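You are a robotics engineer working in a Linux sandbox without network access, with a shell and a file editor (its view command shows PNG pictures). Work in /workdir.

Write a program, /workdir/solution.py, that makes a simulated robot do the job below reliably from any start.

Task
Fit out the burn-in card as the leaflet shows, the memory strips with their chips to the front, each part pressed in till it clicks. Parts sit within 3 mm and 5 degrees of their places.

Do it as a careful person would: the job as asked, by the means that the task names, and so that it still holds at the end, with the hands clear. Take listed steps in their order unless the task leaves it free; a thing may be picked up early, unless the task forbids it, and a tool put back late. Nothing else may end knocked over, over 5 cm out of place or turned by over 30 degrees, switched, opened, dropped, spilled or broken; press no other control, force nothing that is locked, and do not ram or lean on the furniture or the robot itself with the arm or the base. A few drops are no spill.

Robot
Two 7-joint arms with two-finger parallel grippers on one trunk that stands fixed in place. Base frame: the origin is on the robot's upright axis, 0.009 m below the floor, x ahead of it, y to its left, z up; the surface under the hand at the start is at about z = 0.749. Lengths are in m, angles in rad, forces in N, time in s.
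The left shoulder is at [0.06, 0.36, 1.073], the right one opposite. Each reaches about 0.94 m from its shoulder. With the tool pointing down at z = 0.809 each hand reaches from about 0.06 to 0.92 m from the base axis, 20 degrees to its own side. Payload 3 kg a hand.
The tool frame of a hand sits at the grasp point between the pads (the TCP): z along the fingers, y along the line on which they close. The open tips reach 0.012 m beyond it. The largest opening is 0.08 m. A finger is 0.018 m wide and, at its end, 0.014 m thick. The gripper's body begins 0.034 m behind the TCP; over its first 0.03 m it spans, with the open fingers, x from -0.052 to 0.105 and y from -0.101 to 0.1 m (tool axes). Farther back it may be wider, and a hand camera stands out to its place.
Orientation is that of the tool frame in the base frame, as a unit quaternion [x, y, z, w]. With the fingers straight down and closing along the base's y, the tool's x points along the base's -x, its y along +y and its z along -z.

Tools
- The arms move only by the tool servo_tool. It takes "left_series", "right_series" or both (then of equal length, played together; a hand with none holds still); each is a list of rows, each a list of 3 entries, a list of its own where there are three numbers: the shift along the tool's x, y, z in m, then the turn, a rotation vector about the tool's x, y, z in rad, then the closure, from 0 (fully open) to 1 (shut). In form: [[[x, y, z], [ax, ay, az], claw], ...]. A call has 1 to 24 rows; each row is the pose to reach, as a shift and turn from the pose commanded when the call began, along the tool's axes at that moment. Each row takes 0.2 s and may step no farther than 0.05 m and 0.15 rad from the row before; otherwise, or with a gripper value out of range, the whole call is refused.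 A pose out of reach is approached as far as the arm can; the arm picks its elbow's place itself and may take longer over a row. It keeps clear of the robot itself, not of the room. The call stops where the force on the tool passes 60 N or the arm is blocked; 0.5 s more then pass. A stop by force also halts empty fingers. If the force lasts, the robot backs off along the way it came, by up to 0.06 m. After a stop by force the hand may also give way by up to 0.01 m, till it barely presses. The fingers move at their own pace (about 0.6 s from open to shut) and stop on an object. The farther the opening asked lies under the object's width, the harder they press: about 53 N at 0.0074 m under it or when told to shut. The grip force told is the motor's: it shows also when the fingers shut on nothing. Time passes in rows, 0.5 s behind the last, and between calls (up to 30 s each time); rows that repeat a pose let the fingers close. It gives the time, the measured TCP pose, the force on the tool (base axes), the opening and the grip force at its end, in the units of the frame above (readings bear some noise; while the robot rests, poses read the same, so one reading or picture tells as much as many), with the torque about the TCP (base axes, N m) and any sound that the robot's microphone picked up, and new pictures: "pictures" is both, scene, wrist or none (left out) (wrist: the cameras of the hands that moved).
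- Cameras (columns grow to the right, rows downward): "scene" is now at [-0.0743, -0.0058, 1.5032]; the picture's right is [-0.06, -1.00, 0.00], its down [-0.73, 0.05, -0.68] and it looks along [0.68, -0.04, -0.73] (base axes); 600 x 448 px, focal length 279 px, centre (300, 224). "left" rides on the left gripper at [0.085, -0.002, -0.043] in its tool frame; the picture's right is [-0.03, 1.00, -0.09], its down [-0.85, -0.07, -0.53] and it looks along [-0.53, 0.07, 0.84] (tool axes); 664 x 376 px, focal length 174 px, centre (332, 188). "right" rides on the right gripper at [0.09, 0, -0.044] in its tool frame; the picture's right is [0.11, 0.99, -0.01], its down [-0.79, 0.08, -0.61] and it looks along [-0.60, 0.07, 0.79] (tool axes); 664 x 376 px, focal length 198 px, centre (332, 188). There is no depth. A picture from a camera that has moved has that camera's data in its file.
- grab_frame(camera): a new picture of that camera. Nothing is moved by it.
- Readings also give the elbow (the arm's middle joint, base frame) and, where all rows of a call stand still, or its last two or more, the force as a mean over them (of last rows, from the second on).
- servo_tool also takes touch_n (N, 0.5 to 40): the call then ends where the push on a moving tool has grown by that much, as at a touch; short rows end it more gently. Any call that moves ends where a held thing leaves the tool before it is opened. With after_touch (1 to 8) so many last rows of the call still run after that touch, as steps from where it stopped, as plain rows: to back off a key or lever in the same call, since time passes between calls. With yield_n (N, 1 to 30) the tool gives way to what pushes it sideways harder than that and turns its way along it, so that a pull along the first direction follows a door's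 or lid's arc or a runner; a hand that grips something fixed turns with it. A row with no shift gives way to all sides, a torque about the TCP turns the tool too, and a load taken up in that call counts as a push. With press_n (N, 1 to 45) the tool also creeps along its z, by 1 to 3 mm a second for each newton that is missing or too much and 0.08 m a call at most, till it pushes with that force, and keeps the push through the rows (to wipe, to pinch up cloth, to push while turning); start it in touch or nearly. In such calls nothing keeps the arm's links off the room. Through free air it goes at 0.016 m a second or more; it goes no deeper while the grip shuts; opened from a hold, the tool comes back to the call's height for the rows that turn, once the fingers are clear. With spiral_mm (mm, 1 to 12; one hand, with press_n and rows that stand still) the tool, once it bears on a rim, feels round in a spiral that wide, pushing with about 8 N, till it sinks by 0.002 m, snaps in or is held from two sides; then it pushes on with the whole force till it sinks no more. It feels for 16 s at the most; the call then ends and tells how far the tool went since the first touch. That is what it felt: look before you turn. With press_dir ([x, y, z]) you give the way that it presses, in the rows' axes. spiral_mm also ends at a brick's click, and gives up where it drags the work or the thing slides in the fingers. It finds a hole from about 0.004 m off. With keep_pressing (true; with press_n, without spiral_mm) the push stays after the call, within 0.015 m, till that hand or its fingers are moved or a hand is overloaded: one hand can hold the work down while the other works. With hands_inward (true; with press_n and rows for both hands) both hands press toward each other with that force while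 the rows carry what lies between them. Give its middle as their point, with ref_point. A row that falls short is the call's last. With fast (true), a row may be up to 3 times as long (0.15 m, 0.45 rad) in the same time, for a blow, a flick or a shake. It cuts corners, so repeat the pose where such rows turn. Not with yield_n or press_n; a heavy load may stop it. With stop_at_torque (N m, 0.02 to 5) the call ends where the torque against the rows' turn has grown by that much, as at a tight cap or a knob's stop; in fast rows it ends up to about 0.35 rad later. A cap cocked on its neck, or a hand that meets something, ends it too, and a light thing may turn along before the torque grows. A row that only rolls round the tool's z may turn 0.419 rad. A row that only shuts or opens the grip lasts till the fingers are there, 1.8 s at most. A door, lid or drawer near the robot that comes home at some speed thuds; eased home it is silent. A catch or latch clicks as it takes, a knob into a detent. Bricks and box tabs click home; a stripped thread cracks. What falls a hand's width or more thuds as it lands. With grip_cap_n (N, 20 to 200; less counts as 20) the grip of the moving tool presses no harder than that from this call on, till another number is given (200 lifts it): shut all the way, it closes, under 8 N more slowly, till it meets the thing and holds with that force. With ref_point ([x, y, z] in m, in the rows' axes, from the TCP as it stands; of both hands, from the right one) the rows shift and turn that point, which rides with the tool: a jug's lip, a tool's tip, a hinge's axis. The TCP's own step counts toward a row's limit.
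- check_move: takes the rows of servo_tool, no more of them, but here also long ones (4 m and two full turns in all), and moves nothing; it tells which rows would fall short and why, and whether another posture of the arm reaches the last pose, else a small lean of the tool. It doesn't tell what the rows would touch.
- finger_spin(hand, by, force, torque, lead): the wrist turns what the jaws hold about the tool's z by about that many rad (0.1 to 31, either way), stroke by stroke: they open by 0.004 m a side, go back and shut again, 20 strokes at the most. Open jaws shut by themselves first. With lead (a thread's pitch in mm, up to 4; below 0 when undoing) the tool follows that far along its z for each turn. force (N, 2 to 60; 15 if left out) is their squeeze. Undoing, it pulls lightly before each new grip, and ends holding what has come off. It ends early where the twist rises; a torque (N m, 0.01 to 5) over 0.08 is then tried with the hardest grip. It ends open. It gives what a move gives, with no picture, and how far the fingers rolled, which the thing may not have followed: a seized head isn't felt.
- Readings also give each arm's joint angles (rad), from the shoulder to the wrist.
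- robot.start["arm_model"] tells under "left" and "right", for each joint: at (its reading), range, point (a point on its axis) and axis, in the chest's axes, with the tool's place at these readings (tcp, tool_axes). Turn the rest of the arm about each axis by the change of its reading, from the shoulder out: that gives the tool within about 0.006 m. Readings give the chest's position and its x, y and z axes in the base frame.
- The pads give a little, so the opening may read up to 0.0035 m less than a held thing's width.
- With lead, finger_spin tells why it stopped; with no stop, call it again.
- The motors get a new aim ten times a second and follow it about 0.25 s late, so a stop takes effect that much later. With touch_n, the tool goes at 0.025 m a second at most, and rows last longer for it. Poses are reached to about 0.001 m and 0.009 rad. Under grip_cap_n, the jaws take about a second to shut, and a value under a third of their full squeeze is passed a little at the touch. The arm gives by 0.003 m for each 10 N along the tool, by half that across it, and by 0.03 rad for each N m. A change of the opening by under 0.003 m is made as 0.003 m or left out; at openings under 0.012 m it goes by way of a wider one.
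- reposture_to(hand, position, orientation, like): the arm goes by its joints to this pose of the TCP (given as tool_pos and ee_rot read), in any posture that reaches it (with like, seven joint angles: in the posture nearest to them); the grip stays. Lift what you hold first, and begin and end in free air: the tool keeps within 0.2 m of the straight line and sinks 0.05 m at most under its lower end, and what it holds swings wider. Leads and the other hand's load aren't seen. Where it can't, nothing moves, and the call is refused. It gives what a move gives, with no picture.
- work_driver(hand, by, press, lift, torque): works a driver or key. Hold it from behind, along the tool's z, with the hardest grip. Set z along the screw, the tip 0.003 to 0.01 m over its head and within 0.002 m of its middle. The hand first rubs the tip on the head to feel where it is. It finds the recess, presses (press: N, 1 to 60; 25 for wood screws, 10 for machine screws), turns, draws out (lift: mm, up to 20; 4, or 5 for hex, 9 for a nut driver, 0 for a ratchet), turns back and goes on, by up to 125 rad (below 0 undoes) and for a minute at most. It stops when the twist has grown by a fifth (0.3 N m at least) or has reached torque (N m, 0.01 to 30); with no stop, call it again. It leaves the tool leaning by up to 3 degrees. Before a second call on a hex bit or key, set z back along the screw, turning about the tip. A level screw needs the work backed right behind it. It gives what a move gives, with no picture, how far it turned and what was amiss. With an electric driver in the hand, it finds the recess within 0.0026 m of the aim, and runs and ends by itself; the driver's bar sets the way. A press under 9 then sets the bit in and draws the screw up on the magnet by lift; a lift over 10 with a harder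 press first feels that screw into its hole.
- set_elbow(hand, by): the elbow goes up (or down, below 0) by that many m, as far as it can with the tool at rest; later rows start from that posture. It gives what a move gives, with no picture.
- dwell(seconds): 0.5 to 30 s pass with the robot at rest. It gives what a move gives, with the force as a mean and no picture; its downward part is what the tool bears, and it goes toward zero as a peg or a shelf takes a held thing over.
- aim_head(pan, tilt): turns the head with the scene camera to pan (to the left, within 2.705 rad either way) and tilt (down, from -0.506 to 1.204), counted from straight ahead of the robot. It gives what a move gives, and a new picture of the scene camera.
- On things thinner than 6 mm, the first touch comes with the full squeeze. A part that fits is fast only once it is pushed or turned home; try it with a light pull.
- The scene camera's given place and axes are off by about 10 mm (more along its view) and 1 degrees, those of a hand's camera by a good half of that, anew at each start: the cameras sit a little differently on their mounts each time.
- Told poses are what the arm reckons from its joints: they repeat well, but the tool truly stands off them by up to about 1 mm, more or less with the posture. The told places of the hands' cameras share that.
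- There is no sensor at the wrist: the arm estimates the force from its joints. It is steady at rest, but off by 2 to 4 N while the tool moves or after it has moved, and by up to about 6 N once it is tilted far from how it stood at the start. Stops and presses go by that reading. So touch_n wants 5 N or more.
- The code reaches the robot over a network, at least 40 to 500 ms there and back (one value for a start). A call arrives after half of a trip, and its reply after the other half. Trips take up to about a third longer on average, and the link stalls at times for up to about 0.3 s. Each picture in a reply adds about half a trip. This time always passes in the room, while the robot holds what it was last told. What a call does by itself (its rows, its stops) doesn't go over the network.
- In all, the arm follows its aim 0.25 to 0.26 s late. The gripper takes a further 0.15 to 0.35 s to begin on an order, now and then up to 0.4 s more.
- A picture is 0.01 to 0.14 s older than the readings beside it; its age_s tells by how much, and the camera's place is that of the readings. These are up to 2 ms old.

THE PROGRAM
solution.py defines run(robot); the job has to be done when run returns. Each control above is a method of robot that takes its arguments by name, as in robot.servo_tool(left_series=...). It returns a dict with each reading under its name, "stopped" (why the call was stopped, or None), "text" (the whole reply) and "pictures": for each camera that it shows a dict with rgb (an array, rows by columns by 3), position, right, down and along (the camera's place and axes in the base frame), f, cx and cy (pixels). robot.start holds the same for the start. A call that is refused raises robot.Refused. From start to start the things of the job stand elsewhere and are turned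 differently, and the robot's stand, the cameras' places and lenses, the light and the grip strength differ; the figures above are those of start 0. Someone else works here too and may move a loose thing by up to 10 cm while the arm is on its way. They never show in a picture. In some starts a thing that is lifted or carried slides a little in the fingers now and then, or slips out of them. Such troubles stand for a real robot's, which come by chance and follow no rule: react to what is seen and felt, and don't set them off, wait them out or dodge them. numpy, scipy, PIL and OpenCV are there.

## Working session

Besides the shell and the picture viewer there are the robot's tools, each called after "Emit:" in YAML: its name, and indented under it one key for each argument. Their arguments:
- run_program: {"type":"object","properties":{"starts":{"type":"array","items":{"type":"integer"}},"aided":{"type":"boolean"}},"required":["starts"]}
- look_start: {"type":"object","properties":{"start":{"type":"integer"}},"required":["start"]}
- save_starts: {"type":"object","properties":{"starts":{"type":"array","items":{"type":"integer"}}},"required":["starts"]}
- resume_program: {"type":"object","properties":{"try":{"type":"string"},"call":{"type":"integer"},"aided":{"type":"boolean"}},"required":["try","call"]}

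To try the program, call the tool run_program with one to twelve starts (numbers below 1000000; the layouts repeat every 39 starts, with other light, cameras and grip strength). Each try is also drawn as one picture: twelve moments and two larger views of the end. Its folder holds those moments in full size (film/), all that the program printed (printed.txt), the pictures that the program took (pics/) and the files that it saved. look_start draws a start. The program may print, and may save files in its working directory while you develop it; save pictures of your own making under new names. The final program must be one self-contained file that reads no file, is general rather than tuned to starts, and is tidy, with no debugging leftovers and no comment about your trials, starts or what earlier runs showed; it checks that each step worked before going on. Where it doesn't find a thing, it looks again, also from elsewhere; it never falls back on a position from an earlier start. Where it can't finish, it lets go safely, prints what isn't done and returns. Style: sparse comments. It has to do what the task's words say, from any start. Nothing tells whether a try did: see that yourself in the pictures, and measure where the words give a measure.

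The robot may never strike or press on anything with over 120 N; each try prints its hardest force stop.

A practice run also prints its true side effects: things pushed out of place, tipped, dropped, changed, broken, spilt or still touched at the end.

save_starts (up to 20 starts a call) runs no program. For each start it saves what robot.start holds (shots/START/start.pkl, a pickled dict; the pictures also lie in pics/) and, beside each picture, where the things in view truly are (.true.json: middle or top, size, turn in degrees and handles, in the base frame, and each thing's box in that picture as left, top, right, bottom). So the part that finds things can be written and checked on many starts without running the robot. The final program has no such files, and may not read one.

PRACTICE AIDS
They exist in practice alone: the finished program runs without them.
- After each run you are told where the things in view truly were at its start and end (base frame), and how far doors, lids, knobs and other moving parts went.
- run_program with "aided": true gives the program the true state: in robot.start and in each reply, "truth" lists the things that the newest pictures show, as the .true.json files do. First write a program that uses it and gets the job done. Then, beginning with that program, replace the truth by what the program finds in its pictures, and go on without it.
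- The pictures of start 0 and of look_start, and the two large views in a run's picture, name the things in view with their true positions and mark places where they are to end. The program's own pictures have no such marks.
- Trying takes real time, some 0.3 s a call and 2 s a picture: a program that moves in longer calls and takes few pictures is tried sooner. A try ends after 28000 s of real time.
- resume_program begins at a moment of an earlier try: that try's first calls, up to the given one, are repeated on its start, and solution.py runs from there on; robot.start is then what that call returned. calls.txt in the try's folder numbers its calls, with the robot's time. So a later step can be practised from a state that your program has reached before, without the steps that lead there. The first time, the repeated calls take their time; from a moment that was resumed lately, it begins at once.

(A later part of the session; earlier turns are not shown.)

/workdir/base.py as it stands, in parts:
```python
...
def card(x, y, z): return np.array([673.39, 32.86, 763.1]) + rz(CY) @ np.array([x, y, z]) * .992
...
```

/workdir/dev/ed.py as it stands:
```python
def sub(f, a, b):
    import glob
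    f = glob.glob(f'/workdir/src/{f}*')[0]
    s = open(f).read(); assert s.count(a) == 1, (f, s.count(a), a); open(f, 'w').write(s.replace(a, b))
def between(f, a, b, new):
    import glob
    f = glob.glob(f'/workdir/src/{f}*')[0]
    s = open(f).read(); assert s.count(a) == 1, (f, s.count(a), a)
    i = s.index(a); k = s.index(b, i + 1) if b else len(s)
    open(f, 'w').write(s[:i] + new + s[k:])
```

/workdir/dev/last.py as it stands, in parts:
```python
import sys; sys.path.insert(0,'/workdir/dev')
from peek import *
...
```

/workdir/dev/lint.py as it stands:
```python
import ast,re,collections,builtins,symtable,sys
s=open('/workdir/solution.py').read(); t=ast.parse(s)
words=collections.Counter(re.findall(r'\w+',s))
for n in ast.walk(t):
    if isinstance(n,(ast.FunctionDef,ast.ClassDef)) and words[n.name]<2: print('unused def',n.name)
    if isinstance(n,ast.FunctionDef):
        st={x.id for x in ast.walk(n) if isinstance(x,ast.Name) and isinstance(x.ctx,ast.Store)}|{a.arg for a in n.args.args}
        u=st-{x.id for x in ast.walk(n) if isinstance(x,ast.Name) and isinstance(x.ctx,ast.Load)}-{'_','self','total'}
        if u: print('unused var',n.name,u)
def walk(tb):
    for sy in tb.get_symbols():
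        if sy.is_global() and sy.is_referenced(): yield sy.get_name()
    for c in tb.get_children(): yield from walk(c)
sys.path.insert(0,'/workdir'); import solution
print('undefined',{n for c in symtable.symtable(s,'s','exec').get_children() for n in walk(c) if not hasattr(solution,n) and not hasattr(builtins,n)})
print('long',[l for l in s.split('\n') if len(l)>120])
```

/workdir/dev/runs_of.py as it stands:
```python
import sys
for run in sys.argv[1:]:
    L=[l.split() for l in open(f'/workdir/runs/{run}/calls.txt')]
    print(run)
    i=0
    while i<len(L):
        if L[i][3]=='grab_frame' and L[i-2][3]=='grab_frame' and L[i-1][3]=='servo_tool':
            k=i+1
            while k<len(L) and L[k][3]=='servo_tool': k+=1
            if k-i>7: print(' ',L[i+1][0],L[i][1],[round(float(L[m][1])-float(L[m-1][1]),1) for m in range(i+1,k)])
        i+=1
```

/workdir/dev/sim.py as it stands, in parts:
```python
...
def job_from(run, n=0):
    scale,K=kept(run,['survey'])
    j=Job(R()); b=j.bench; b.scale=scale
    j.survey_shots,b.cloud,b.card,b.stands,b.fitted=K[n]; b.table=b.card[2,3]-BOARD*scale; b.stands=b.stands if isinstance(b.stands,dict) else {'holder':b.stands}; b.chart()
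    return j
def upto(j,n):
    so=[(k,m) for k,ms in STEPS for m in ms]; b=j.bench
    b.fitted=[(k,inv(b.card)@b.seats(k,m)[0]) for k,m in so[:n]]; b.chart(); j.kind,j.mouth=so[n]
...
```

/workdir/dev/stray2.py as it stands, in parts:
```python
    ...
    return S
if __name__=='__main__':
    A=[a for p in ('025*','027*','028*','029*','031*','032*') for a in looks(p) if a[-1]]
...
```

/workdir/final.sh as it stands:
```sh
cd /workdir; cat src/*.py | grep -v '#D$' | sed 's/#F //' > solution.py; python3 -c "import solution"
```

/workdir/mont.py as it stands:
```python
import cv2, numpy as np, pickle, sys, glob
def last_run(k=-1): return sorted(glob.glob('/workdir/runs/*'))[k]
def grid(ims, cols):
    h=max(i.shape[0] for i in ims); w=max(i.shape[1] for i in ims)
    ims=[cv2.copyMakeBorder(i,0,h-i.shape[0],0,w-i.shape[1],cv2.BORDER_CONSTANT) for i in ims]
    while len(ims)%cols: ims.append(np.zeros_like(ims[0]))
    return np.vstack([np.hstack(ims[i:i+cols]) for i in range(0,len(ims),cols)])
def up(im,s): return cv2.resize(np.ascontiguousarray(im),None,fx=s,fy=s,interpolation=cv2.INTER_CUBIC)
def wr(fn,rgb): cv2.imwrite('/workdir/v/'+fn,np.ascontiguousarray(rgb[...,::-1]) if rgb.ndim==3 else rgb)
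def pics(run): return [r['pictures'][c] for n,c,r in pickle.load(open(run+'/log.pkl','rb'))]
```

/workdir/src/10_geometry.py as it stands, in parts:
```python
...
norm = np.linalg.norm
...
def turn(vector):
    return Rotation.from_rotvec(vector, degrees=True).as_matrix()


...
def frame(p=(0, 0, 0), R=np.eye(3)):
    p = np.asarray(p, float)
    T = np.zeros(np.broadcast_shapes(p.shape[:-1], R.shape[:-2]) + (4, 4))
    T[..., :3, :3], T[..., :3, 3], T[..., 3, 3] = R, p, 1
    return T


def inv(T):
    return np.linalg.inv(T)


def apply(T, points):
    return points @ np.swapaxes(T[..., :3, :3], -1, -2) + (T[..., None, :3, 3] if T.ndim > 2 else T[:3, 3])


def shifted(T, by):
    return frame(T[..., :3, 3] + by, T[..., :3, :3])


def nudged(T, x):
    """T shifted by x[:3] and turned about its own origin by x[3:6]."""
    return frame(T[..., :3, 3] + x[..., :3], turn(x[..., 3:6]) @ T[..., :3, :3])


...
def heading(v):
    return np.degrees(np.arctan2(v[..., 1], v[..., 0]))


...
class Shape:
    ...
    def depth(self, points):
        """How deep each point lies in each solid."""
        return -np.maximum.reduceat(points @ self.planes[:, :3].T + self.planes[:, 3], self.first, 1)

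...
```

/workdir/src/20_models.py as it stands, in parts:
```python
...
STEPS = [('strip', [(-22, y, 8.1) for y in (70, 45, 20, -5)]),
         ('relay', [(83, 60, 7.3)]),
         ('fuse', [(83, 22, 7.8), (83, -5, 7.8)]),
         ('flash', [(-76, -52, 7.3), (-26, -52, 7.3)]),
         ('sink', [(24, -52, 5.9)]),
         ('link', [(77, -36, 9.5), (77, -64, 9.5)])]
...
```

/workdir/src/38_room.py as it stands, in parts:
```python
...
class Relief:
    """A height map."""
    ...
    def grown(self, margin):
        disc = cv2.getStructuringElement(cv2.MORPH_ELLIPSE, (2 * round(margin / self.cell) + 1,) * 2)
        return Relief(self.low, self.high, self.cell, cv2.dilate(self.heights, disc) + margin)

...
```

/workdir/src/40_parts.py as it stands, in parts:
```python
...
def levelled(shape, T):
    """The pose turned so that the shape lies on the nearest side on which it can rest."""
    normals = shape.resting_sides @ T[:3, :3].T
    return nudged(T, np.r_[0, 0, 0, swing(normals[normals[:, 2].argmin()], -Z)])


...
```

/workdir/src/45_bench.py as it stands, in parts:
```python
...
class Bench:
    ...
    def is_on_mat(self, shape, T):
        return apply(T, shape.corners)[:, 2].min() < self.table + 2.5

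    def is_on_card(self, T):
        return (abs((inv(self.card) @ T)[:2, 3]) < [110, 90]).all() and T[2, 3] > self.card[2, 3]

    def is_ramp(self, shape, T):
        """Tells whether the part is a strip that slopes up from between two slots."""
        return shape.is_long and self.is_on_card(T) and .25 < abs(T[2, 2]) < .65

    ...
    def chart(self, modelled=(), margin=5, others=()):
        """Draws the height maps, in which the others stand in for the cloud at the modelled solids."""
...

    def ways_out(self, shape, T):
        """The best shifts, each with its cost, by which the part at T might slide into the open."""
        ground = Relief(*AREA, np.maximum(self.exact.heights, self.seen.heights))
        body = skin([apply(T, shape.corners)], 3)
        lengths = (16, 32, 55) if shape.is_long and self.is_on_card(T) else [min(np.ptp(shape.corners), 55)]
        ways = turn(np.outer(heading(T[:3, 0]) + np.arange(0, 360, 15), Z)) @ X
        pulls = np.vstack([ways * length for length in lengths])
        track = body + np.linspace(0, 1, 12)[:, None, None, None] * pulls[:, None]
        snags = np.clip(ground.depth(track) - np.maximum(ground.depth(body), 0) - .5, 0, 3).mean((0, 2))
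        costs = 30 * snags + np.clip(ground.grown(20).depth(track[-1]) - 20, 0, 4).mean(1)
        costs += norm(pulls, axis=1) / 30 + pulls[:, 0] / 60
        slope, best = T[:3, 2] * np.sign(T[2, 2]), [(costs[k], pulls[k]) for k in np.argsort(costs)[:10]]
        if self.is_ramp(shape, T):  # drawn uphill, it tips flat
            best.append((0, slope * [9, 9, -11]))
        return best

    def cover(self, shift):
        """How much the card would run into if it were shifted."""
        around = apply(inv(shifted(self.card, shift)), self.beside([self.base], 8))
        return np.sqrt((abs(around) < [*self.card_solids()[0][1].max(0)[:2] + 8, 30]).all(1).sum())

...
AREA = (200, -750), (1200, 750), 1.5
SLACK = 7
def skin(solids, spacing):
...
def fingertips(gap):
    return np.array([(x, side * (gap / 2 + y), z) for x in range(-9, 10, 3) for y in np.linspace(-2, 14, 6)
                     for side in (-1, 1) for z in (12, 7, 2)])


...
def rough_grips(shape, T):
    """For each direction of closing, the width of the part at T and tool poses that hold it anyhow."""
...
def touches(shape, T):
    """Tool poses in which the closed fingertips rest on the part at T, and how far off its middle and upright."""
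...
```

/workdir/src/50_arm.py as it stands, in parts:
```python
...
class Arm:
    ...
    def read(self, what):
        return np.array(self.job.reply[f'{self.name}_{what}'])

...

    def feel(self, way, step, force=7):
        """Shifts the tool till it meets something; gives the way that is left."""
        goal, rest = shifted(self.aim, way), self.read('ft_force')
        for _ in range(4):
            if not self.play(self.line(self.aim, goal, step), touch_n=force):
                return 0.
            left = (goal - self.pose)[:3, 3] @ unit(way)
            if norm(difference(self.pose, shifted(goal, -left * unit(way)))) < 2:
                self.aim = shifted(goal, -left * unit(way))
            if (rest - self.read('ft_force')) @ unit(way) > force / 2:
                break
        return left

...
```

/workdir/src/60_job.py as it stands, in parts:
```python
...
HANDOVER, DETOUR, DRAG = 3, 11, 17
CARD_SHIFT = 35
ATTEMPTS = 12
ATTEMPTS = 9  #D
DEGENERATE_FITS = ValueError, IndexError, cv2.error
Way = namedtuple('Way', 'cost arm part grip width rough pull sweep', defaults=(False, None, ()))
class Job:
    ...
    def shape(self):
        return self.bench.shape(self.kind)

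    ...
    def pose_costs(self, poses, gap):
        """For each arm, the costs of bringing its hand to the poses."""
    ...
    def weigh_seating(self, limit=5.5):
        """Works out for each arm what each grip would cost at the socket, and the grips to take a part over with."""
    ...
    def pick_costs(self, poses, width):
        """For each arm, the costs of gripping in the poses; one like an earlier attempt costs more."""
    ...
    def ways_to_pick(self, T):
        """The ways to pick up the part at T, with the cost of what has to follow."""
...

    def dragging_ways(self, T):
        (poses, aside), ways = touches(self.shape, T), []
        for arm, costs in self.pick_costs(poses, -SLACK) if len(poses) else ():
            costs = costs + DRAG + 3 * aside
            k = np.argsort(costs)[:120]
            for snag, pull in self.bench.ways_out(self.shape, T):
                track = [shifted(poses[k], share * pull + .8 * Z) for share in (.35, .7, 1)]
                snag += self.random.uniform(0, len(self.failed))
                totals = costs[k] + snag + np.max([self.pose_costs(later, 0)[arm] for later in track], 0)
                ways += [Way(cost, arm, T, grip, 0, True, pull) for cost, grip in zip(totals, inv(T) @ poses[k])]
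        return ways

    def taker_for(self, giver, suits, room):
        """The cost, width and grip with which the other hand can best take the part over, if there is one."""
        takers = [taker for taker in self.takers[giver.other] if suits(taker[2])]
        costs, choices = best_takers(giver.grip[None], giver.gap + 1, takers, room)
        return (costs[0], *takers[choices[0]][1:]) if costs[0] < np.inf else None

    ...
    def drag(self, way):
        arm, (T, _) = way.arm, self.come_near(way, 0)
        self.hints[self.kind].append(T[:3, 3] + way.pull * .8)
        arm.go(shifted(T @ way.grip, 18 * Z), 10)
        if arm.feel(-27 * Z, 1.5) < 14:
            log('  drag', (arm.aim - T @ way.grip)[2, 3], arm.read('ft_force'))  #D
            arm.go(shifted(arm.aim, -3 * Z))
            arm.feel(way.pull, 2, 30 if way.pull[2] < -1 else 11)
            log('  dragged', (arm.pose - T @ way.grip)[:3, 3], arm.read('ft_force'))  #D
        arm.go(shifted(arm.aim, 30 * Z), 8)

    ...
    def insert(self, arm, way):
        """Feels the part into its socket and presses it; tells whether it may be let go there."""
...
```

```bash
cd /workdir && cat dev/sim.py; cat build.sh; cat dev/lib.py | head -40; ls dev
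```

```text
from lib import *
import lib
lib.log=log=lambda *a: print(*a)
lib.keep=lambda *a: None
lib.off=lambda *a: ''
class R:
    start={f'{n}_{k}':v for n in('left','right') for k,v in dict(tool_pos=[.4,0,1.],ee_rot=[0,1,0,0],opening=.08).items()}
def job_from(run, n=0):
    scale,K=kept(run,['survey'])
    j=Job(R()); b=j.bench; b.scale=scale
    j.survey_shots,b.cloud,b.card,b.stands,b.fitted=K[n]; b.table=b.card[2,3]-BOARD*scale; b.stands=b.stands if isinstance(b.stands,dict) else {'holder':b.stands}; b.chart()
    return j
def upto(j,n):
    so=[(k,m) for k,ms in STEPS for m in ms]; b=j.bench
    b.fitted=[(k,inv(b.card)@b.seats(k,m)[0]) for k,m in so[:n]]; b.chart(); j.kind,j.mouth=so[n]
def job_at(run, line):
    from stray2 import unpack
    r=glob.glob(f'/workdir/runs/{run}')[0]
    scale,K=pickle.load(open(r+'/kept.pkl','rb'))
    files = sorted((f for f in glob.glob(r + '/pics/*.png') if not os.path.basename(f).startswith('000_')), key=lambda f: int(os.path.basename(f).split('_')[0]))
    un=lambda shots: unpack([dict(e,file=files[e['n']]) for e in shots])
    K=[k for k in K if k[3]<line]
    j=Job(R()); b=j.bench; b.scale=scale
    sv=[k for k in K if k[0]=='survey'][-1]
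    b.cloud,b.card,b.stands,b.fitted=sv[2]; b.table=b.card[2,3]-BOARD*scale
    tr=[k for k in K if k[0]=='track']
    L=open(r+'/log.txt').read().split('\n')[:line]
    upto(j,sum(l.startswith('  fitted') for l in L))
    lk=[k for k in K if k[0]=='look'][-1]; S=un(lk[1]); b.see(S); j.kind=lk[2][0]
    T,share=locate(S,j.shape,lk[2][1],b.table,Shape(b.known(),spacing=4))
    return j,S,T
def replay(run, line):
    from stray2 import unpack
    r=glob.glob(f'/workdir/runs/{run}')[0]
    scale,K=pickle.load(open(r+'/kept.pkl','rb'))
    files = sorted((f for f in glob.glob(r + '/pics/*.png') if not os.path.basename(f).startswith('000_')), key=lambda f: int(os.path.basename(f).split('_')[0]))
    un=lambda shots: unpack([dict(e,file=files[e['n']]) for e in shots])
    K=[k for k in K if k[3]<line]
    j=Job(R()); b=j.bench; b.scale=scale
    sv=[k for k in K if k[0]=='survey'][-1]
    b.cloud,b.card,b.stands,b.fitted=sv[2]; b.table=b.card[2,3]-BOARD*scale
    L=open(r+'/log.txt').read().split('\n')[:line]
    upto(j,sum(l.startswith('  fitted') for l in L))
    j.survey_shots=un(sv[1]); j.looks=[]
    for k in K:
        if k[0]=='look' and k[3]>=sv[3]:
            S=un(k[1]); b.see(S); j.looks+=S; j.place=k[2][1]
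    return j
def blame(j,lo,hi):
    b=j.bench; inside=lambda p:((p>lo)&(p<hi)).all(1); pts=b.cloud[inside(b.cloud)]
    print('blockers',len(pts),*( [pts.min(0).round(),pts.max(0).round()] if len(pts) else []))
    S=j.survey_shots+j.looks; out=[]
    for k,(a,c) in enumerate(zip(S[::2],S[1::2])):
        p=stereo(a,c); p=p[inside(p)]
        if len(p)>5:
            im=a.rgb.copy(); u,v=np.clip(a.project(p),0,[663,375]).astype(int).T; im[v,u]=(255,0,255); out.append((len(p),k,im))
    out.sort(key=lambda o:-o[0]); print([o[:2] for o in out],len(j.survey_shots)//2)
    return [o[2] for o in out]
cd /workdir; cat src/*.py dev/wrap.py > solution.py; [ -n "$1" ] && sed -i "s/^SKIP = ()/SKIP = '$1'/" solution.py; [ -n "$2" ] && sed -i "s/^DROP = {}/DROP = $2/" solution.py; python3 -c "import solution"
import sys, glob, pickle, time, os
os.environ['OMP_NUM_THREADS'] = os.environ['OPENBLAS_NUM_THREADS'] = '1'
sys.path.insert(0, '/workdir')
from mont import grid, up, wr
for _f in sorted(glob.glob('/workdir/src/*.py')): exec(compile(open(_f).read(), _f, 'exec'))
np.set_printoptions(suppress=True, precision=2, linewidth=200)
def load(run):
    if isinstance(run, int): run = [r for r in sorted(glob.glob(f'/workdir/runs/*_start{run}')) if os.path.exists(r + '/data.pkl')][-1]
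    d = pickle.load(open(run + '/data.pkl', 'rb'))
    files = sorted((f for f in glob.glob(run + '/pics/*.png') if not os.path.basename(f).startswith('000_')), key=lambda f: int(os.path.basename(f).split('_')[0]))
    cams = {k: Camera() for k in ('left', 'right')}
    for k in cams: cams[k].error = d['err'][k]
    if os.path.exists(run + '/cal.pkl'):
        d['cal'] = pickle.load(open(run + '/cal.pkl', 'rb'))
        for k in cams: cams[k].error, cams[k].gain = d['cal'][k][2:]
        d['card'], d['scale'] = d['cal']['right'][0], (d['cal']['right'][1] + d['cal']['left'][1]) / 2
    d['table'] = d['card'][2, 3] - BOARD * d['scale']
    shots = []
    for f, l in zip(files, d['log']):
        s = Shot(dict(l['pic'], rgb=cv2.imread(f)[..., ::-1].copy()), cams[l['arm']], np.eye(4))
        h=hand_solids(l['gap']); s.cover([apply(l['hand'],q) for q in h[:1]+h[-4:]])
        s.tag, s.arm, s.truth, s.q = l['tag'], l['arm'], l.get('truth'), l.get('q')
        shots.append(s)
    d['shots'], d['cams'], d['run'] = shots, cams, run
    front=apply(d['card'],np.array([(x,y,-BOARD) for x in range(-200,201,20) for y in range(-220,-99,20)]))
    for k in cams:
        cams[k].mat=np.median(np.vstack([sample(s.rgb,s.project(front)[None])[0][s.sees(front)] for s in shots if s.arm==k and s.tag=='cal']),0)
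    return d
def overlay(shot, shape, T, s=4, pad=8, gamma=.7, colour=(255, 0, 255), more=()):
    u = shot.project(apply(T, shape.corners))
    a = np.maximum(u.min(0).astype(int) - pad, 0); b = u.max(0).astype(int) + pad
    crop = shot.rgb[a[1]:b[1], a[0]:b[0]]
    if not crop.size: return np.zeros((8, 8, 3), np.uint8)
    im = up((255 * (crop / 255.) ** gamma).astype(np.uint8), s)
    for sh, TT, col in [(shape, T, colour)] + list(more):
        if col is None: continue
        k = sh.visible_edges(apply(inv(TT), shot.eye))
        for q in (shot.project(apply(TT, sh.edge[k])) - a + .5) * s - .5: cv2.circle(im, (int(q[0] * 8), int(q[1] * 8)), 7, col, -1, cv2.LINE_AA, 3)
    return im
ALL = (0, 1, 2, 3, 6, 9, 10, 12, 14, 15, 17, 18, 50)
collect.py
dims.py
drops.py
e.py
e1.py
ed.py
faces.py
fitcard.py
fitparts.py
fits.pkl
force.py
geo0.py
he0.pkl
held.py
hm.py
kindstat.py
last.py
lg.sh
lib.py
lint.py
lp.py
map.py
peek.py
pl.pkl
post.py
ps.py
q.py
qq.py
recal.py
regress.py
runs_of.py
seg.sh
sim.py
st.py
stiff.py
stray.py
stray2.py
straylooks.pkl
sv.py
t.py
t2.py
t3.py
tr.sh
why.sh
worst.sh
wrap.py
```

```bash
cd /workdir && cat > dev/ps2.py <<'E'
import glob,re,collections
out=collections.defaultdict(list)
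for f in sorted(glob.glob('/workdir/runs/0[2-5]*/log.txt')):
    kind=None; seq=[]; stop=''
    for l in open(f):
        m=re.match(r'(\w+) \(.*\) t ',l)
        if m: kind=m.group(1)
        m=re.match(r'   push \[(.*?)\] \[(.*?)\] (\S+)',l)
        if m: seq.append((int(float(m.group(2).split()[2])),float(m.group(3))))
        m=re.search(r'limit at (\d+) N',l)
        if m: stop='STOP'+m.group(1)
        if l.startswith('  touch'): stop=''
        if l.startswith('  pressed'):
            out[kind].append((f.split('/')[3],seq,l.split()[1],stop)); seq=[]; stop=''
for k,v in out.items():
    print('==',k,len(v))
    for r,seq,ok,stop in v:
        if stop or any(F>14 and h>2 for F,h in seq): print(' ',r,' '.join(f'{F}:{h}' for F,h in seq),ok,stop)
E
python3 dev/ps2.py
```

```text
== strip 275
  022_start3 8:6.3 16:5.3 23:4.4 27:0.2 True 
  022_start3 9:6.5 18:5.6 24:4.3 33:3.3 2:0.1 True STOP60
  022_start3 10:6.2 16:4.5 20:0.3 True 
  022_start3 9:6.0 17:5.5 25:3.6 27:0.3 True 
  022_start5 9:5.3 15:4.0 20:0.0 True 
  022_start5 9:5.7 16:4.4 25:3.4 28:0.1 True 
  022_start5 9:6.0 18:5.2 22:3.8 29:-0.1 True 
  023_start8 9:4.4 15:3.1 20:-0.0 True 
  023_start8 10:4.1 17:2.8 18:0.0 True 
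  023_start9 11:5.1 15:4.0 17:0.9 True 
  023_start9 9:6.7 17:6.5 26:6.3 25:0.5 True 
  023_start9 8:4.9 15:3.2 22:0.8 30:-0.5 True 
  023_start9 8:6.6 16:5.5 21:3.1 30:1.3 True 
  024_start9 9:5.2 15:3.3 18:-0.1 True 
  024_start9 10:5.1 16:3.8 19:1.3 32:-0.3 True 
  024_start9 12:6.1 16:5.0 18:1.5 True 
  025_start15 12:4.7 15:2.3 True 
  025_start17 9:7.8 17:7.6 28:7.5 33:7.3 -5:-0.2 False STOP103
  025_start17 11:11.7 18:11.7 25:11.6 -3:6.6 False STOP92
  025_start18 6:6.1 14:5.4 23:3.4 28:0.4 True 
  025_start18 3:9.5 13:7.4 23:6.9 22:1.8 True 
  025_start18 7:7.2 16:5.0 21:1.8 True 
  026_start51 10:7.0 16:5.7 18:2.0 True 
  026_start51 10:4.6 15:3.8 17:-0.3 True 
  027_start46 10:6.5 17:6.4 25:6.3 32:6.3 39:6.4 47:6.3 48:6.3 False 
  027_start46 9:5.5 16:5.3 16:-0.3 True 
  027_start46 10:6.3 17:5.8 24:4.4 28:0.3 True 
  028_start56 10:5.6 17:4.9 16:0.9 True 
  030_start18 9:6.1 16:5.3 22:3.5 27:0.1 True 
  031_start39 10:7.3 18:7.3 False 
  031_start39 9:6.5 14:5.1 22:3.9 29:0.6 True 
  031_start39 9:5.0 19:5.0 26:5.0 34:5.0 42:5.0 46:5.0 50:5.0 False 
  031_start51 10:5.1 16:4.0 19:0.0 True 
  031_start51 10:5.4 15:4.2 19:0.6 True 
  031_start51 9:7.5 14:5.8 22:3.1 True 
  031_start51 11:8.3 17:8.2 False 
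  031_start51 10:6.1 18:5.0 18:1.3 True 
  031_start53 10:4.6 15:2.7 20:-0.1 True 
  031_start53 9:5.5 17:3.4 19:0.4 True 
  032_start47 10:5.0 19:5.0 25:4.5 29:1.1 True 
  032_start47 7:12.0 17:12.0 False 
  032_start47 7:10.6 19:10.6 False 
  032_start94 11:7.8 19:7.8 False 
  032_start94 10:7.9 18:7.9 False 
  032_start94 10:9.8 18:9.8 False 
  033_start80 10:5.6 18:5.5 23:5.4 24:-0.0 True 
  033_start92 9:8.0 17:8.0 False 
  034_start22 9:7.2 15:5.4 21:2.0 True 
  034_start22 10:7.6 14:5.1 24:3.3 True 
  034_start23 12:7.2 18:6.8 16:2.0 True 
  035_start25 10:5.5 18:3.7 23:3.2 28:-0.3 True 
  035_start25 11:5.8 18:5.8 18:-0.2 True 
  035_start27 9:5.3 18:5.3 26:5.3 25:-0.3 True 
  035_start27 9:5.5 19:5.4 25:5.2 26:-0.0 True 
  037_start56 10:5.6 16:4.4 18:0.6 True 
  043_start50 8:4.4 18:4.2 19:0.7 10:4.9 15:3.7 20:0.4 True 
  043_start50 9:5.5 15:4.3 19:0.8 True 
  043_start50 9:5.6 16:3.7 22:1.7 34:1.7 40:1.4 43:0.0 True 
  043_start53 10:5.3 15:3.1 21:-0.0 True 
  044_start42 12:3.4 19:3.4 27:3.4 35:3.4 42:3.3 False 
  044_start59 9:5.7 16:4.2 24:3.3 26:0.1 True 
  044_start59 9:4.4 15:3.4 20:0.2 True 
  044_start59 10:6.7 15:5.3 19:1.9 True 
  044_start59 11:5.6 16:4.6 21:2.0 True 
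  044_start66 8:5.6 17:5.6 24:5.6 32:5.5 False 
  044_start66 9:7.4 16:6.9 False 
  044_start66 9:6.6 14:6.2 24:5.4 30:4.0 34:1.1 True 
  044_start66 9:5.8 17:5.4 24:4.5 27:0.7 True 
  044_start66 10:7.1 15:7.1 False 
  044_start66 9:7.0 15:6.6 22:4.7 32:4.5 False 
  044_start66 9:4.6 15:4.4 24:3.8 31:3.3 37:-0.1 9:5.1 17:4.5 25:3.7 31:2.9 34:-0.9 True 
== relay 54
  021_start3 11:3.9 21:3.8 27:3.8 34:3.7 1:-0.7 True STOP69
  022_start2 11:2.8 18:2.8 24:2.7 34:2.6 39:1.7 True 
  022_start3 7:2.8 16:2.7 25:1.3 32:1.2 40:1.1 46:1.0 48:1.1 False 
  024_start14 8:11.0 16:10.8 18:5.6 8:-8.5 False 
  024_start14 11:2.2 18:2.1 24:2.1 33:1.9 40:1.9 46:1.9 48:1.9 False 
  024_start9 10:3.3 17:2.1 23:0.6 10:-11.9 False 
  029_start16 10:3.8 19:3.7 24:3.6 29:0.3 True 
  030_start44 10:2.1 16:2.1 25:2.0 34:1.8 36:1.1 True 
  030_start49 9:5.2 21:5.3 26:5.3 36:5.3 41:5.3 48:5.3 49:5.3 False 
  031_start51 11:4.4 16:4.1 24:3.6 29:2.9 37:0.9 45:0.6 33:-10.7 False 
  031_start52 11:2.8 17:2.8 25:2.6 33:2.5 40:1.8 True 
  031_start53 10:2.2 18:2.2 25:2.1 31:1.9 40:1.2 True 
  034_start20 10:3.5 17:3.4 26:3.3 32:2.8 40:2.2 True 
  037_start56 9:4.4 17:3.9 20:0.0 True 
  043_start50 10:2.3 17:2.2 23:2.0 32:1.9 38:0.8 True 
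  043_start53 9:4.9 17:4.9 24:4.9 33:4.8 39:4.7 48:4.6 47:4.6 False 
  046_start32 9:8.5 18:8.4 False 
== fuse 91
  020_start0 11:2.2 18:2.1 24:0.7 True 
  020_start3 11:2.7 17:2.7 25:2.6 35:2.5 39:1.1 True 
  022_start3 10:3.5 17:3.4 26:3.4 34:3.2 38:2.1 True 
  022_start5 11:3.8 17:3.6 26:3.4 33:3.3 40:2.3 True 
  022_start5 11:2.9 18:2.8 26:2.7 33:2.7 40:2.5 45:1.4 True 
  023_start11 9:4.3 17:4.2 23:2.8 True 
  023_start11 9:4.0 18:4.0 2:-0.8 True STOP60
  024_start12 10:2.3 18:2.2 25:2.1 34:2.0 38:0.9 True 
  024_start12 11:3.0 19:2.9 25:2.9 34:2.9 30:-2.5 True 
  029_start15 9:3.5 16:3.4 25:3.3 33:2.3 True 
  029_start15 13:4.4 19:4.4 29:4.3 35:4.2 39:3.2 True 
  030_start49 11:0.3 18:0.2 27:0.0 35:0.3 42:-1.0 12:6.8 18:6.6 -1:1.7 True STOP69
  031_start39 9:3.4 20:3.3 26:3.2 32:3.1 38:1.9 True 
  031_start51 10:4.3 17:3.9 25:3.8 18:-5.9 True 
  031_start52 11:5.8 18:5.8 28:5.7 32:5.7 1:1.4 True STOP75
  031_start52 12:2.4 18:2.4 26:2.3 34:2.2 40:1.4 True 
  034_start20 9:2.3 17:2.2 26:2.0 35:1.8 39:0.8 True 
  034_start21 10:3.2 17:3.1 25:2.8 30:0.9 True 
  035_start25 12:2.3 17:2.2 27:1.1 True 
  035_start26 12:2.8 19:2.7 24:1.4 True 
  035_start26 9:2.7 19:2.1 24:1.3 True 
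  035_start27 9:3.6 17:3.6 19:-0.9 True 
  035_start27 8:4.4 18:4.3 25:4.1 33:4.1 33:-0.4 True 
  043_start30 10:3.2 17:3.2 25:3.0 30:1.8 True 
  043_start30 10:3.0 18:2.8 24:2.7 31:1.3 True 
  043_start53 9:2.7 18:2.6 24:2.5 33:2.5 40:2.3 45:1.2 True 
== flash 85
  020_start0 8:4.2 18:4.2 20:0.5 True 
  020_start3 11:3.4 20:3.3 18:-0.3 True 
  022_start3 13:3.5 18:3.5 22:0.1 True 
  030_start44 12:3.0 18:2.7 28:2.5 34:1.9 True 
  031_start39 7:6.1 20:4.7 True 
  031_start51 14:2.5 18:2.3 24:0.7 True 
  034_start20 12:4.0 20:4.0 27:4.0 27:0.1 True 
  035_start24 12:2.5 19:2.4 28:2.1 34:1.2 True 
  035_start27 9:3.8 18:3.4 26:3.1 28:-0.2 True 
  037_start56 11:3.4 18:3.4 21:-0.4 True 
  037_start56 11:3.4 18:3.4 19:-0.2 True 
  037_start63 12:4.0 15:3.9 21:-0.3 True 
  043_start53 10:3.8 20:3.0 19:-0.7 True 
  043_start53 12:3.3 18:3.3 27:3.3 35:3.3 40:3.2 5:-0.7 True STOP95
== sink 44
  030_start40 10:4.0 19:3.8 24:2.1 True 
  034_start23 12:2.5 18:2.5 27:2.4 31:0.8 41:0.6 48:0.3 50:0.0 False 
  043_start50 9:5.4 16:4.5 False 
  043_start53 11:3.1 18:3.0 24:2.9 27:-0.6 39:-0.7 49:-0.7 48:-0.7 False 
== link 85
  021_start1 11:5.7 16:4.8 19:1.0 True 
  029_start15 13:7.0 22:6.9 28:6.7 36:6.6 33:1.2 51:1.1 48:1.1 False 
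  029_start19 10:-1.2 10:7.6 14:4.6 28:4.4 31:0.6 True 
  029_start19 11:8.4 15:6.5 19:1.5 True 
  031_start39 12:2.5 20:2.3 25:1.3 True 
  031_start52 11:6.6 12:3.2 27:2.2 31:0.3 True 
  034_start22 12:0.5 22:0.4 27:0.4 34:0.3 43:-0.5 11:7.3 19:7.2 10:-1.6 True 
  035_start25 11:8.1 16:5.3 18:0.4 True 
  035_start26 7:7.2 15:5.2 20:0.8 True 
  035_start26 7:5.2 15:3.7 20:-0.5 True 
  035_start27 9:7.6 15:6.9 21:4.4 28:0.7 True 
  035_start27 7:8.2 16:5.6 17:1.0 True 
  043_start30 8:9.0 16:7.7 19:3.9 True 
  043_start30 9:5.6 17:3.6 17:-0.1 True 
  043_start69 7:8.8 16:7.9 22:5.5 2:1.5 True STOP60
  043_start69 7:6.7 15:4.4 16:-0.1 True 
```

```bash
cd /workdir && sed -n 1,135p src/10_geometry.py; cat dev/wrap.py; python3 dev/runs_of.py 057_start126; sed -n 775,800p runs/057_start126/calls.txt
```

```text
"""Fits out the burn-in card. Lengths are in mm, angles in degrees, poses are 4 x 4 matrices."""
import contextlib
import copy
import itertools
from collections import namedtuple
from functools import cached_property, lru_cache

import cv2
import numpy as np
from scipy import ndimage
from scipy.spatial import ConvexHull
from scipy.spatial.transform import Rotation

X, Y, Z = np.eye(3)
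CORNERS = np.array(list(itertools.product((-1, 1), repeat=3)))
norm = np.linalg.norm
SIGHTS = np.array([v / norm(v) for v in itertools.product(range(-3, 4), repeat=3) if max(np.abs(v)) == 3])


class Trouble(Exception):
    """A step didn't work out."""


# ---------------------------------------------------------------- geometry

def unit(v):
    return v / (norm(v, axis=-1, keepdims=True) + 1e-12)


def turn(vector):
    return Rotation.from_rotvec(vector, degrees=True).as_matrix()


def turn_of(R):
    return Rotation.from_matrix(R).as_rotvec(degrees=True)


def frame(p=(0, 0, 0), R=np.eye(3)):
    p = np.asarray(p, float)
    T = np.zeros(np.broadcast_shapes(p.shape[:-1], R.shape[:-2]) + (4, 4))
    T[..., :3, :3], T[..., :3, 3], T[..., 3, 3] = R, p, 1
    return T


def inv(T):
    return np.linalg.inv(T)


def apply(T, points):
    return points @ np.swapaxes(T[..., :3, :3], -1, -2) + (T[..., None, :3, 3] if T.ndim > 2 else T[:3, 3])


def shifted(T, by):
    return frame(T[..., :3, 3] + by, T[..., :3, :3])


def nudged(T, x):
    """T shifted by x[:3] and turned about its own origin by x[3:6]."""
    return frame(T[..., :3, 3] + x[..., :3], turn(x[..., 3:6]) @ T[..., :3, :3])


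def difference(A, B):
    return np.concatenate([A[..., :3, 3] - B[:3, 3], turn_of(A[..., :3, :3] @ B[:3, :3].T)], -1)


def heading(v):
    return np.degrees(np.arctan2(v[..., 1], v[..., 0]))


def wrap(degrees):
    return (degrees + 180) % 360 - 180


def angle(a, b, axis):
    return np.degrees(np.arctan2((np.cross(a, b) * axis).sum(-1), (a * b).sum(-1)))


def swing(a, b):
    """The shortest turn from direction a to direction b."""
    axis = np.cross(a, b)
    return unit(axis) * np.degrees(np.arctan2(norm(axis), a @ b))


def tool(azimuth, tilt=0):
    """Tool axes with the camera toward azimuth; a tilt over 0 raises the camera."""
    return turn(Z * azimuth) @ turn(-Y * tilt) @ np.diag([1., -1, -1])


def box(x, y, low, high, width, depth, bevel=0):
    half = np.array([width, depth, high - low]) / 2
    points = np.vstack([CORNERS * (half - bevel * (1 - e)) for e in np.eye(3)]) if bevel else CORNERS * half
    return points + [x, y, (low + high) / 2]


def rod(x, y, low, high, radius):
    a = np.arange(12) * np.pi / 6
    return np.vstack([np.c_[x + radius * np.cos(a), y + radius * np.sin(a), 0 * a + z] for z in (low, high)])


def solve(residuals, x, prior, spread, soft, rounds=3):
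    """Robust least squares with x held near prior by spread; gives x and its covariance."""
    for _ in range(rounds):
        r = residuals(x)
        J = np.array([residuals(x + e * .01) - r for e in np.eye(len(x))]).T / .01
        weighted = J.T / (1 + (r / soft) ** 2)
        cov = inv(weighted @ J + np.diag(np.power(spread, -2.)))
        x = x - cov @ (weighted @ r + (x - prior) / np.square(spread))
    return x, cov


class Shape:
    """Convex solids, each as (material, corner points), with samples along their edges."""

    def __init__(self, solids, scale=1., spacing=1.5):
        self.solids = [(material, points * scale) for material, points in solids]
        self.materials, self.spacing = sorted({material for material, _ in solids}), spacing
        self.hulls = [ConvexHull(points) for _, points in self.solids]
        self.corners = np.vstack([points for _, points in self.solids])
        self.is_long = np.ptp(self.corners) > 100
        planes = [np.unique(hull.equations.round(5), axis=0) for hull in self.hulls]
        self.planes = np.vstack(planes)
        self.first = np.cumsum([0] + [len(p) for p in planes])[:-1]
        rows = []
        for (material, points), hull in zip(self.solids, self.hulls):
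            for face, side in itertools.product(range(0 if material in FAINT else hull.nsimplex), range(3)):
                other = hull.neighbors[face, side]
                n1, n2 = hull.equations[[face, other], :3]
                if other < face or n1 @ n2 > .999:
                    continue
                a, b = points[np.delete(hull.simplices[face], side)]
                count = int(norm(b - a) / spacing + .3)
                rows += [[*(a + (b - a) * (k + .5) / count), *unit(b - a), *n1, *n2, material in BY_HUE]
                         for k in range(count)]
        self.edge, self.along, self.n1, self.n2, by_hue = np.split(np.reshape(rows, (-1, 13)), [3, 6, 9, 12], 1)
        self.by_hue = by_hue[:, 0] > 0


import pickle, time, traceback, copy
np.set_printoptions(suppress=True, precision=2, linewidth=200)
SKIP = ()
DROP = {}
DROPS = []
DICE = np.random.default_rng()
KEPT, LOG, JOB, FAILS = [], [], [], []
NAMES = {'flash': 'flash carrier', 'sink': 'heat sink', 'relay': 'orange relay', 'fuse': 'blade fuse', 'link': 'bias link', 'strip': 'memory strip'}
def log(*a):
    import re, resource
    m = resource.getrusage(0).ru_maxrss // 1000
    if m > MEM[0] + 20: MEM[0] = m; LOG.append(f'  mem {m}')
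    LOG.append(re.sub(r'(?<=\S) +', ' ', ' '.join(str(x) for x in a)).replace('[ ', '[').replace(' ]', ']'))
def keep(tag, shots, *a):
    KEPT.append((tag, [dict({k: copy.deepcopy(v) for k, v in s.__dict__.items() if k not in ('rgb', 'open', 'bare', 'camera')}, camera=dict(s.camera.__dict__), n=NUM[id(s.rgb)], open=cv2.imencode('.png', s.open)[1]) for s in shots], copy.deepcopy(a), len(LOG)))
NUM, Q, MEM = {}, [], [0]
def off(job, T):
    if 'truth' not in job.robot.start: return ''
    c = apply(T, (job.shape.corners.min(0) + job.shape.corners.max(0)) / 2)
    ts = [t for t in job.robot.truth if t['name'] == NAMES[job.kind]]
    if not ts: return 'off ?'
    t = min(ts, key=lambda t: norm(np.array(t['centre']) * 1000 - c)); m = 180 if job.kind == 'strip' else 90
    return f"off {(np.array(t['centre']) * 1000 - c).round(1)} yaw {(t['yaw'] - heading(T[:3, 0]) + m) % (2 * m) - m:.0f} tilt {t['tilt']}/{np.degrees(np.arccos(np.clip(T[2, 2], -1, 1))):.0f}"
class Spy:
    def __init__(s, r): s.r, s.truth, s.n, s.calls = r, [], 0, 0
    def __getattr__(s, k):
        f = getattr(s.r, k)
        if k in ('start', 'Refused'): return f
        def g(**kw):
            hit = None
            if k == 'servo_tool' and DROP and len(kw) == 1:
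                (key, rows), = kw.items(); arm = JOB[0].arms[key[0] == 'l']; job = JOB[0]
                steps = norm(np.diff([[0, 0, 0]] + [row[0] for row in rows], axis=0), axis=1)
                if arm.load and not arm.other.load and steps.sum() > .08:
                    hit = next((i for i in range(len(rows) - 1) if DICE.random() < DROP.get(job.kind, DROP.get('', 0)) * steps[i] * (not DROP.get('over') or job.bench.exact.depth(apply(arm.aim, np.array(rows[i + 1][0]) * 1000) * [1, 1, 0]) > job.bench.table + 2) * (DROPS.count(job.mouth) < DROP.get('most', 9))), None)
            if hit is not None:
                DROPS.append(job.mouth)
                loose = float(1 - min(arm.gap + 12, 80) / 80)
                f(**{key: [[a, b, c if i < hit - 1 else loose] for i, (a, b, c) in enumerate(rows[:hit + 2])]})
                r = dict(f(**{key: [[[0, 0, 0], [0, 0, 0], 1.]] * 2}), stopped='dropped')
            else: r = f(**kw)
            s.calls += 1
            if 'left_elbow' in r: Q.append((s.calls, len(LOG), r['time_s'], *[np.r_[r[n + '_joint angles'], r[n + '_elbow'], r[n + '_tool_pos'], r[n + '_ee_rot'], r[n + '_opening'], r[n + '_ft_force'], r[n + '_grasp_force']] for n in ('right', 'left')]))
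            if r.get('truth'): s.truth = r['truth']
            if k == 'grab_frame': NUM[id(r['pictures'][kw['camera']]['rgb'])] = s.n; s.n += 1
            return r
        return g
_run, _Job = run, Job
def Job(robot):
    j = _Job(robot); JOB.append(j)
    if DROP.get('preset'):
        up, fit = j.set_up, j.fit
        so = [[(k, m) for k, ms in STEPS for m in ms][i] for i in DROP['preset']]
        def set_up():
            up(); b = j.bench; b.fitted = [(k, inv(b.card) @ b.seats(k, m)[0]) for k, m in so]; b.chart()
        j.set_up, j.make_room, j.fit = set_up, lambda: 0, lambda: (j.kind, j.mouth) in so or fit()
    if SKIP:
        bf = j.bring_forward; j.bring_forward = lambda: j.kind in SKIP or bf()
    return j
def run(robot):
    t0, spy = time.process_time(), Spy(robot)
    try: _run(spy)
    except Exception: log('CRASH', traceback.format_exc()[-900:])
    open('log.txt', 'w').write('\n'.join(LOG) + '\n')
    pickle.dump(Q, open('q.pkl', 'wb'))
    pickle.dump((JOB[0].bench.scale, KEPT), open('kept.pkl', 'wb'))
    print('fitted', len(JOB[0].bench.fitted), 'calls', spy.calls, 'pics', spy.n, 'mem', MEM[0], 'cpu', round(time.process_time() - t0), [l[8:50] if l[0] == 'T' else l[-200:] for l in LOG if l.startswith(('TROUBLE', 'CRASH'))][:8])
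057_start126
  412 632.6 [1.4, 1.0, 1.5, 2.1, 1.7, 1.6, 1.8, 1.8, 2.0, 2.0, 1.6, 1.8, 2.1, 1.6]
  765 1155.1 [1.4, 1.0, 2.7, 1.8, 1.6, 1.4, 2.0, 1.8, 2.0, 2.0, 1.6, 1.8, 2.0, 1.6]
775 1174.4 s servo_tool
776 1176.2 s servo_tool
777 1178.2 s servo_tool
778 1179.8 s servo_tool
779 1180.2 s check_move
780 1183.6 s servo_tool
781 1185.2 s servo_tool
782 1185.3 s grab_frame
783 1186.5 s servo_tool
784 1186.6 s grab_frame
785 1186.8 s check_move
786 1191.8 s servo_tool
787 1191.9 s grab_frame
788 1193.1 s servo_tool
789 1193.2 s grab_frame
790 1193.3 s check_move
791 1197.9 s servo_tool
792 1198.0 s grab_frame
793 1199.2 s servo_tool
794 1199.3 s grab_frame
795 1209.0 s check_move
796 1215.2 s servo_tool
797 1216.4 s servo_tool
798 1216.4 s grab_frame
799 1217.9 s servo_tool
800 1221.9 s servo_tool
```

```bash
cd /workdir && cp -r src /tmp/src_v2 && cat > /tmp/e.py <<'E'
import sys; sys.path.insert(0,'/workdir/dev')
from ed import *
between('45', "    def ways_out(self, shape, T):", "    def cover(self, shift):", '''    def ways_out(self, shape, T):
        """The best pulls by which the part at T might slide into the open, and their costs."""
        ground = Relief(*AREA, np.maximum(self.exact.heights, self.seen.heights))
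        body, flat = skin([apply(T, shape.corners)], 3), self.is_on_mat(shape, T)
        shares = (.3, .6, 1, 2) if flat else (.3, .6, 1) if shape.is_long and self.is_on_card(T) else [1]
        spins = (0, -15, 15, -30, 30) if flat and shape.is_long else [0]
        ways = turn(np.outer(heading(T[:3, 0]) + np.arange(0, 360, 15), Z)) @ X * min(np.ptp(shape.corners), 55)
        pulls = np.array([[*way * share, spin] for way, share, spin in itertools.product(ways, shares, spins)])
        track = np.array([apply(sliding(T, share * pulls), body) for share in np.linspace(0, 1, 12)])
        snags = np.clip(ground.depth(track) - np.maximum(ground.depth(body), 0) - .5, 0, 3).mean((0, 2))
        costs = (150 if flat else 30) * snags + np.clip(ground.grown(20).depth(track[-1]) - 20, 0, 4).mean(1)
        costs += norm(pulls, axis=1) / (60 if flat else 30) + pulls[:, 0] / 60
        if self.is_ramp(shape, T):  # drawn uphill, it tips flat
            pulls, costs = np.vstack([pulls, [*T[:3, 2] * np.sign(T[2, 2]) * [9, 9, -11], 0]]), np.r_[costs, 0]
        best = np.argsort(costs)[:200]
        return pulls[best], costs[best]

''')
sub('10', '''def difference(A, B):''', '''def sliding(T, pulls):
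    """The motions of a part at T for the pulls, each of which is a shift and a turn about the upright."""
    return frame(T[:3, 3] + pulls[..., :3], turn(pulls[..., 3:] * Z)) @ frame(-T[:3, 3])


def difference(A, B):''')
between('60', "    def dragging_ways(self, T):", "    def taker_for(", '''    def confinement(self, T, pulls):
        """A cost for each pull after which few grips would get at the part, or which leads back to an earlier try."""
        groups, free = list(rough_grips(self.shape, T))[::1 if self.shape.is_long else 5], 0
        for width, poses in groups:
            poses = poses[apply(poses, fingertips(width))[..., 2].min(1) > self.bench.table - .8]
            poses = sliding(T, pulls)[:, None] @ shifted(self.random.choice(poses, 60 // len(groups)), .8 * Z)
            costs = np.minimum(*self.pose_costs(poses.reshape(-1, 4, 4), width + SLACK).values())
            free += (costs < 6).reshape(len(pulls), -1).sum(1)
        return 6 / (1 + free / 2) + sum(np.exp(-norm(pulls[:, :2] + (T - failed)[:2, 3], axis=1) / 30)
                                        for failed in self.failed)

    def dragging_ways(self, T):
        (poses, aside), (pulls, snags), ways = touches(self.shape, T), self.bench.ways_out(self.shape, T), []
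        flat = self.bench.is_on_mat(self.shape, T)
        snags += self.confinement(T, pulls) if flat else 0
        for arm, costs in self.pick_costs(poses, -SLACK) if len(poses) else ():
            costs = costs + DRAG + 3 * aside
            k = np.argsort(costs)[:200]
            for n in np.argsort(snags)[:30 if flat else 11]:
                track = [shifted(sliding(T, share * pulls[n]) @ poses[k], .8 * Z) for share in (.35, .7, 1)]
                totals = costs[k] + snags[n] + self.random.uniform(0, len(self.failed) / (3 if flat else 1))
                totals += np.max([self.pose_costs(later, 0)[arm] for later in track], 0)
                ways += [Way(cost, arm, T, grip, 0, True, pulls[n]) for cost, grip in zip(totals, inv(T) @ poses[k])]
        return ways

''')
sub('60', "T[:3, 3] + way.pull * .8)", "T[:3, 3] + way.pull[:3] * .8)")
sub('60', "            arm.feel(way.pull, 2, 30 if way.pull[2] < -1 else 11)\n", "            arm.feel((sliding(T, way.pull) @ arm.aim - arm.aim)[:3, 3], 2, 30 if way.pull[2] < -1 else 11, way.pull[3])\n")
sub('50', '''    def feel(self, way, step, force=7):
        """Shifts the tool till it meets something; gives the way that is left."""
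        goal, rest = shifted(self.aim, way), self.read('ft_force')''', '''    def feel(self, way, step, force=7, spin=0):
        """Shifts the tool till it meets something; gives the way that is left."""
        goal, rest = nudged(self.aim, np.r_[way, spin * Z]), self.read('ft_force')''')
sub('60', "ATTEMPTS = 12\n", "ATTEMPTS = 16\n")
E
python3 /tmp/e.py && bash final.sh && python3 dev/lint.py; ls -d runs/*start9 runs/*start48 runs/*start87 2>/dev/null; for r in runs/0[3-5]*; do [ -f $r/kept.pkl ] && echo -n "$r "; done
```

```text
undefined set()
long []
runs/013_start9
runs/023_start9
runs/024_start9
runs/030_start18 runs/030_start40 runs/030_start44 runs/030_start49 runs/031_start39 runs/031_start51 runs/031_start52 runs/031_start53 runs/032_start41 runs/032_start47 runs/032_start53 runs/032_start94 runs/033_start133 runs/033_start80 runs/033_start86 runs/033_start92 runs/034_start20 runs/034_start21 runs/034_start22 runs/034_start23 runs/035_start24 runs/035_start25 runs/035_start26 runs/035_start27 runs/037_start56 runs/037_start63 runs/040_start30 runs/041_start30 runs/042_start30 runs/043_start30 runs/043_start50 runs/043_start53 runs/043_start69 runs/044_start42 runs/044_start44 runs/044_start59 runs/044_start66 runs/046_start32 runs/047_start71 runs/049_start32 runs/050_start32 
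```

```bash
cd /workdir && nproc && cat dev/drops.py | head -40; cat > dev/corr.py <<'E'
from sim import *
import multiprocessing as mp
def one(a):
    run,kind,seed=a
    j=job_from(run); b=j.bench; rng=np.random.default_rng(seed)
    so=[(k,m) for k,ms in STEPS for m in ms]
    upto(j,2 if kind=='strip' else [k for k,m in so].index(kind)); j.weigh_seating(); sh=j.shape
    ground=Relief(*AREA,np.maximum(b.exact.heights,b.seen.heights))
    for _ in range(3000):
        T=b.card@frame([rng.uniform(-100,60),rng.uniform(95,170),0],turn(Z*rng.uniform(0,360))@turn(X*90))
        T=levelled(sh,T) if kind!='strip' else T
        T=shifted(T,(b.table-apply(T,sh.corners)[:,2].min())*Z)
        if ground.depth(skin([apply(T,sh.corners)],3)).max()<.5: break
    else: return run,kind,'no room'
    out=[apply(inv(b.card),T[:3,3])[:2].round().tolist()]; t0=time.time()
    for step in range(6):
        b.chart([apply(T,sh.corners)],0.1)
        ways=j.ways_to_pick(T); ways.sort(key=lambda w:w.cost+10*(w.pull is not None))
        if not ways: out.append('NONE'); break
        w=ways[0]
        if w.pull is None: out.append(f'grip {w.cost:.0f}'); break
        j.failed.append(w.part@w.grip); out.append((round(w.cost),w.pull.round().astype(int).tolist()))
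        for s in np.linspace(.1,1,10):
            N=sliding(T,s*w.pull)@T
            if (ground.depth(skin([apply(N,sh.corners)],3))>1).sum()>6: break
            M=N
        else: s=1.1
        T=sliding(T,(s-.1)*w.pull*.9)@T
    else: out.append('STUCK')
    return run,kind,out,round((time.time()-t0)/(step+1))
if __name__=='__main__':
    runs=['043_start30','043_start50','043_start53','043_start69','044_start42','044_start44','044_start59','044_start66','046_start32','037_start56','037_start63','035_start25','035_start26']
    with mp.Pool(4) as p:
        for r in p.imap(one,[(r,k,i) for i,r in enumerate(runs) for k in sys.argv[1:]]): print(*r,flush=True)
E
cd dev && timeout 500 python3 corr.py strip 2>&1 | tail -30
```

```text
2


def _run(robot):
    job = Job(robot)
    job.persist(job.set_up, 3)
    job.kind = 'strip'; mouths = list(STEPS[0][1]); n = DICE.integers(0, 3)
    for k in range(4):
        job.mouth = mouths[0]
        if k < n:
            if job.persist(job.fit, 3): mouths.pop(0)
            continue
        try:
            job.clicked, job.rest_force = False, None
            leads = job.leads(); job.weigh_seating(); places = job.places
            arm = next(filter(None, itertools.starmap(job.pick, job.sightings(leads))), None)
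            if not arm: break
            path = arm.route(shifted(job.seats[0] @ arm.grip, 57 * Z))
            if arm.strain(path[-1]) > 1: path = arm.route(shifted(job.seats[0] @ BOTH_WAYS[1] @ arm.grip, 57 * Z))
            arm.play(path[:DICE.integers(3, len(path))])
            arm.load = None; at = (arm.pose @ inv(arm.grip))[:3, 3]
            arm.set_jaws(12)
        except Trouble as t:
            log('TROUBLE', t)
            if job.last_seen is None: continue
            at, job.last_seen, job.places = job.last_seen, None, places
        at = at + DICE.normal(0, 10, 3)
        place = np.r_[at[:2], 5 + job.bench.exact.depth(at * [1, 1, 0])]
        shots = job.nearest_arm(place).look(place + 20 * Z, 150, 3)
        job.track_card(shots)
        keep('drop', shots, place, job.bench.table, job.bench.known(), [t for t in robot.truth if t['name'].startswith('memory strip')])
        job.bench.see(shots)
multiprocessing.pool.RemoteTraceback: 
"""
Traceback (most recent call last):
  File "/workdir/dev/corr.py", line 5, in one
    j=job_from(run); b=j.bench; rng=np.random.default_rng(seed)
  File "/workdir/dev/sim.py", line 9, in job_from
    scale,K=kept(run,['survey'])
            ~~~~^^^^^^^^^^^^^^^^
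  File "/workdir/dev/lib.py", line 56, in kept
    scale, K = pickle.load(open(run + '/kept.pkl', 'rb'))
                           ~~~~^^^^^^^^^^^^^^^^^^^^^^^^^
FileNotFoundError: [Errno 2] No such file or directory: '043_start30/kept.pkl'
"""

The above exception was the direct cause of the following exception:

Traceback (most recent call last):
  File "/workdir/dev/corr.py", line 34, in <module>
    for r in p.imap(one,[(r,k,i) for i,r in enumerate(runs) for k in sys.argv[1:]]): print(*r,flush=True)
             ~~~~~~^^^^^^^^^^^^^^^^^^^^^^^^^^^^^^^^^^^^^^^^^^^^^^^^^^^^^^^^^^^^^^^^
FileNotFoundError: [Errno 2] No such file or directory: '043_start30/kept.pkl'
```

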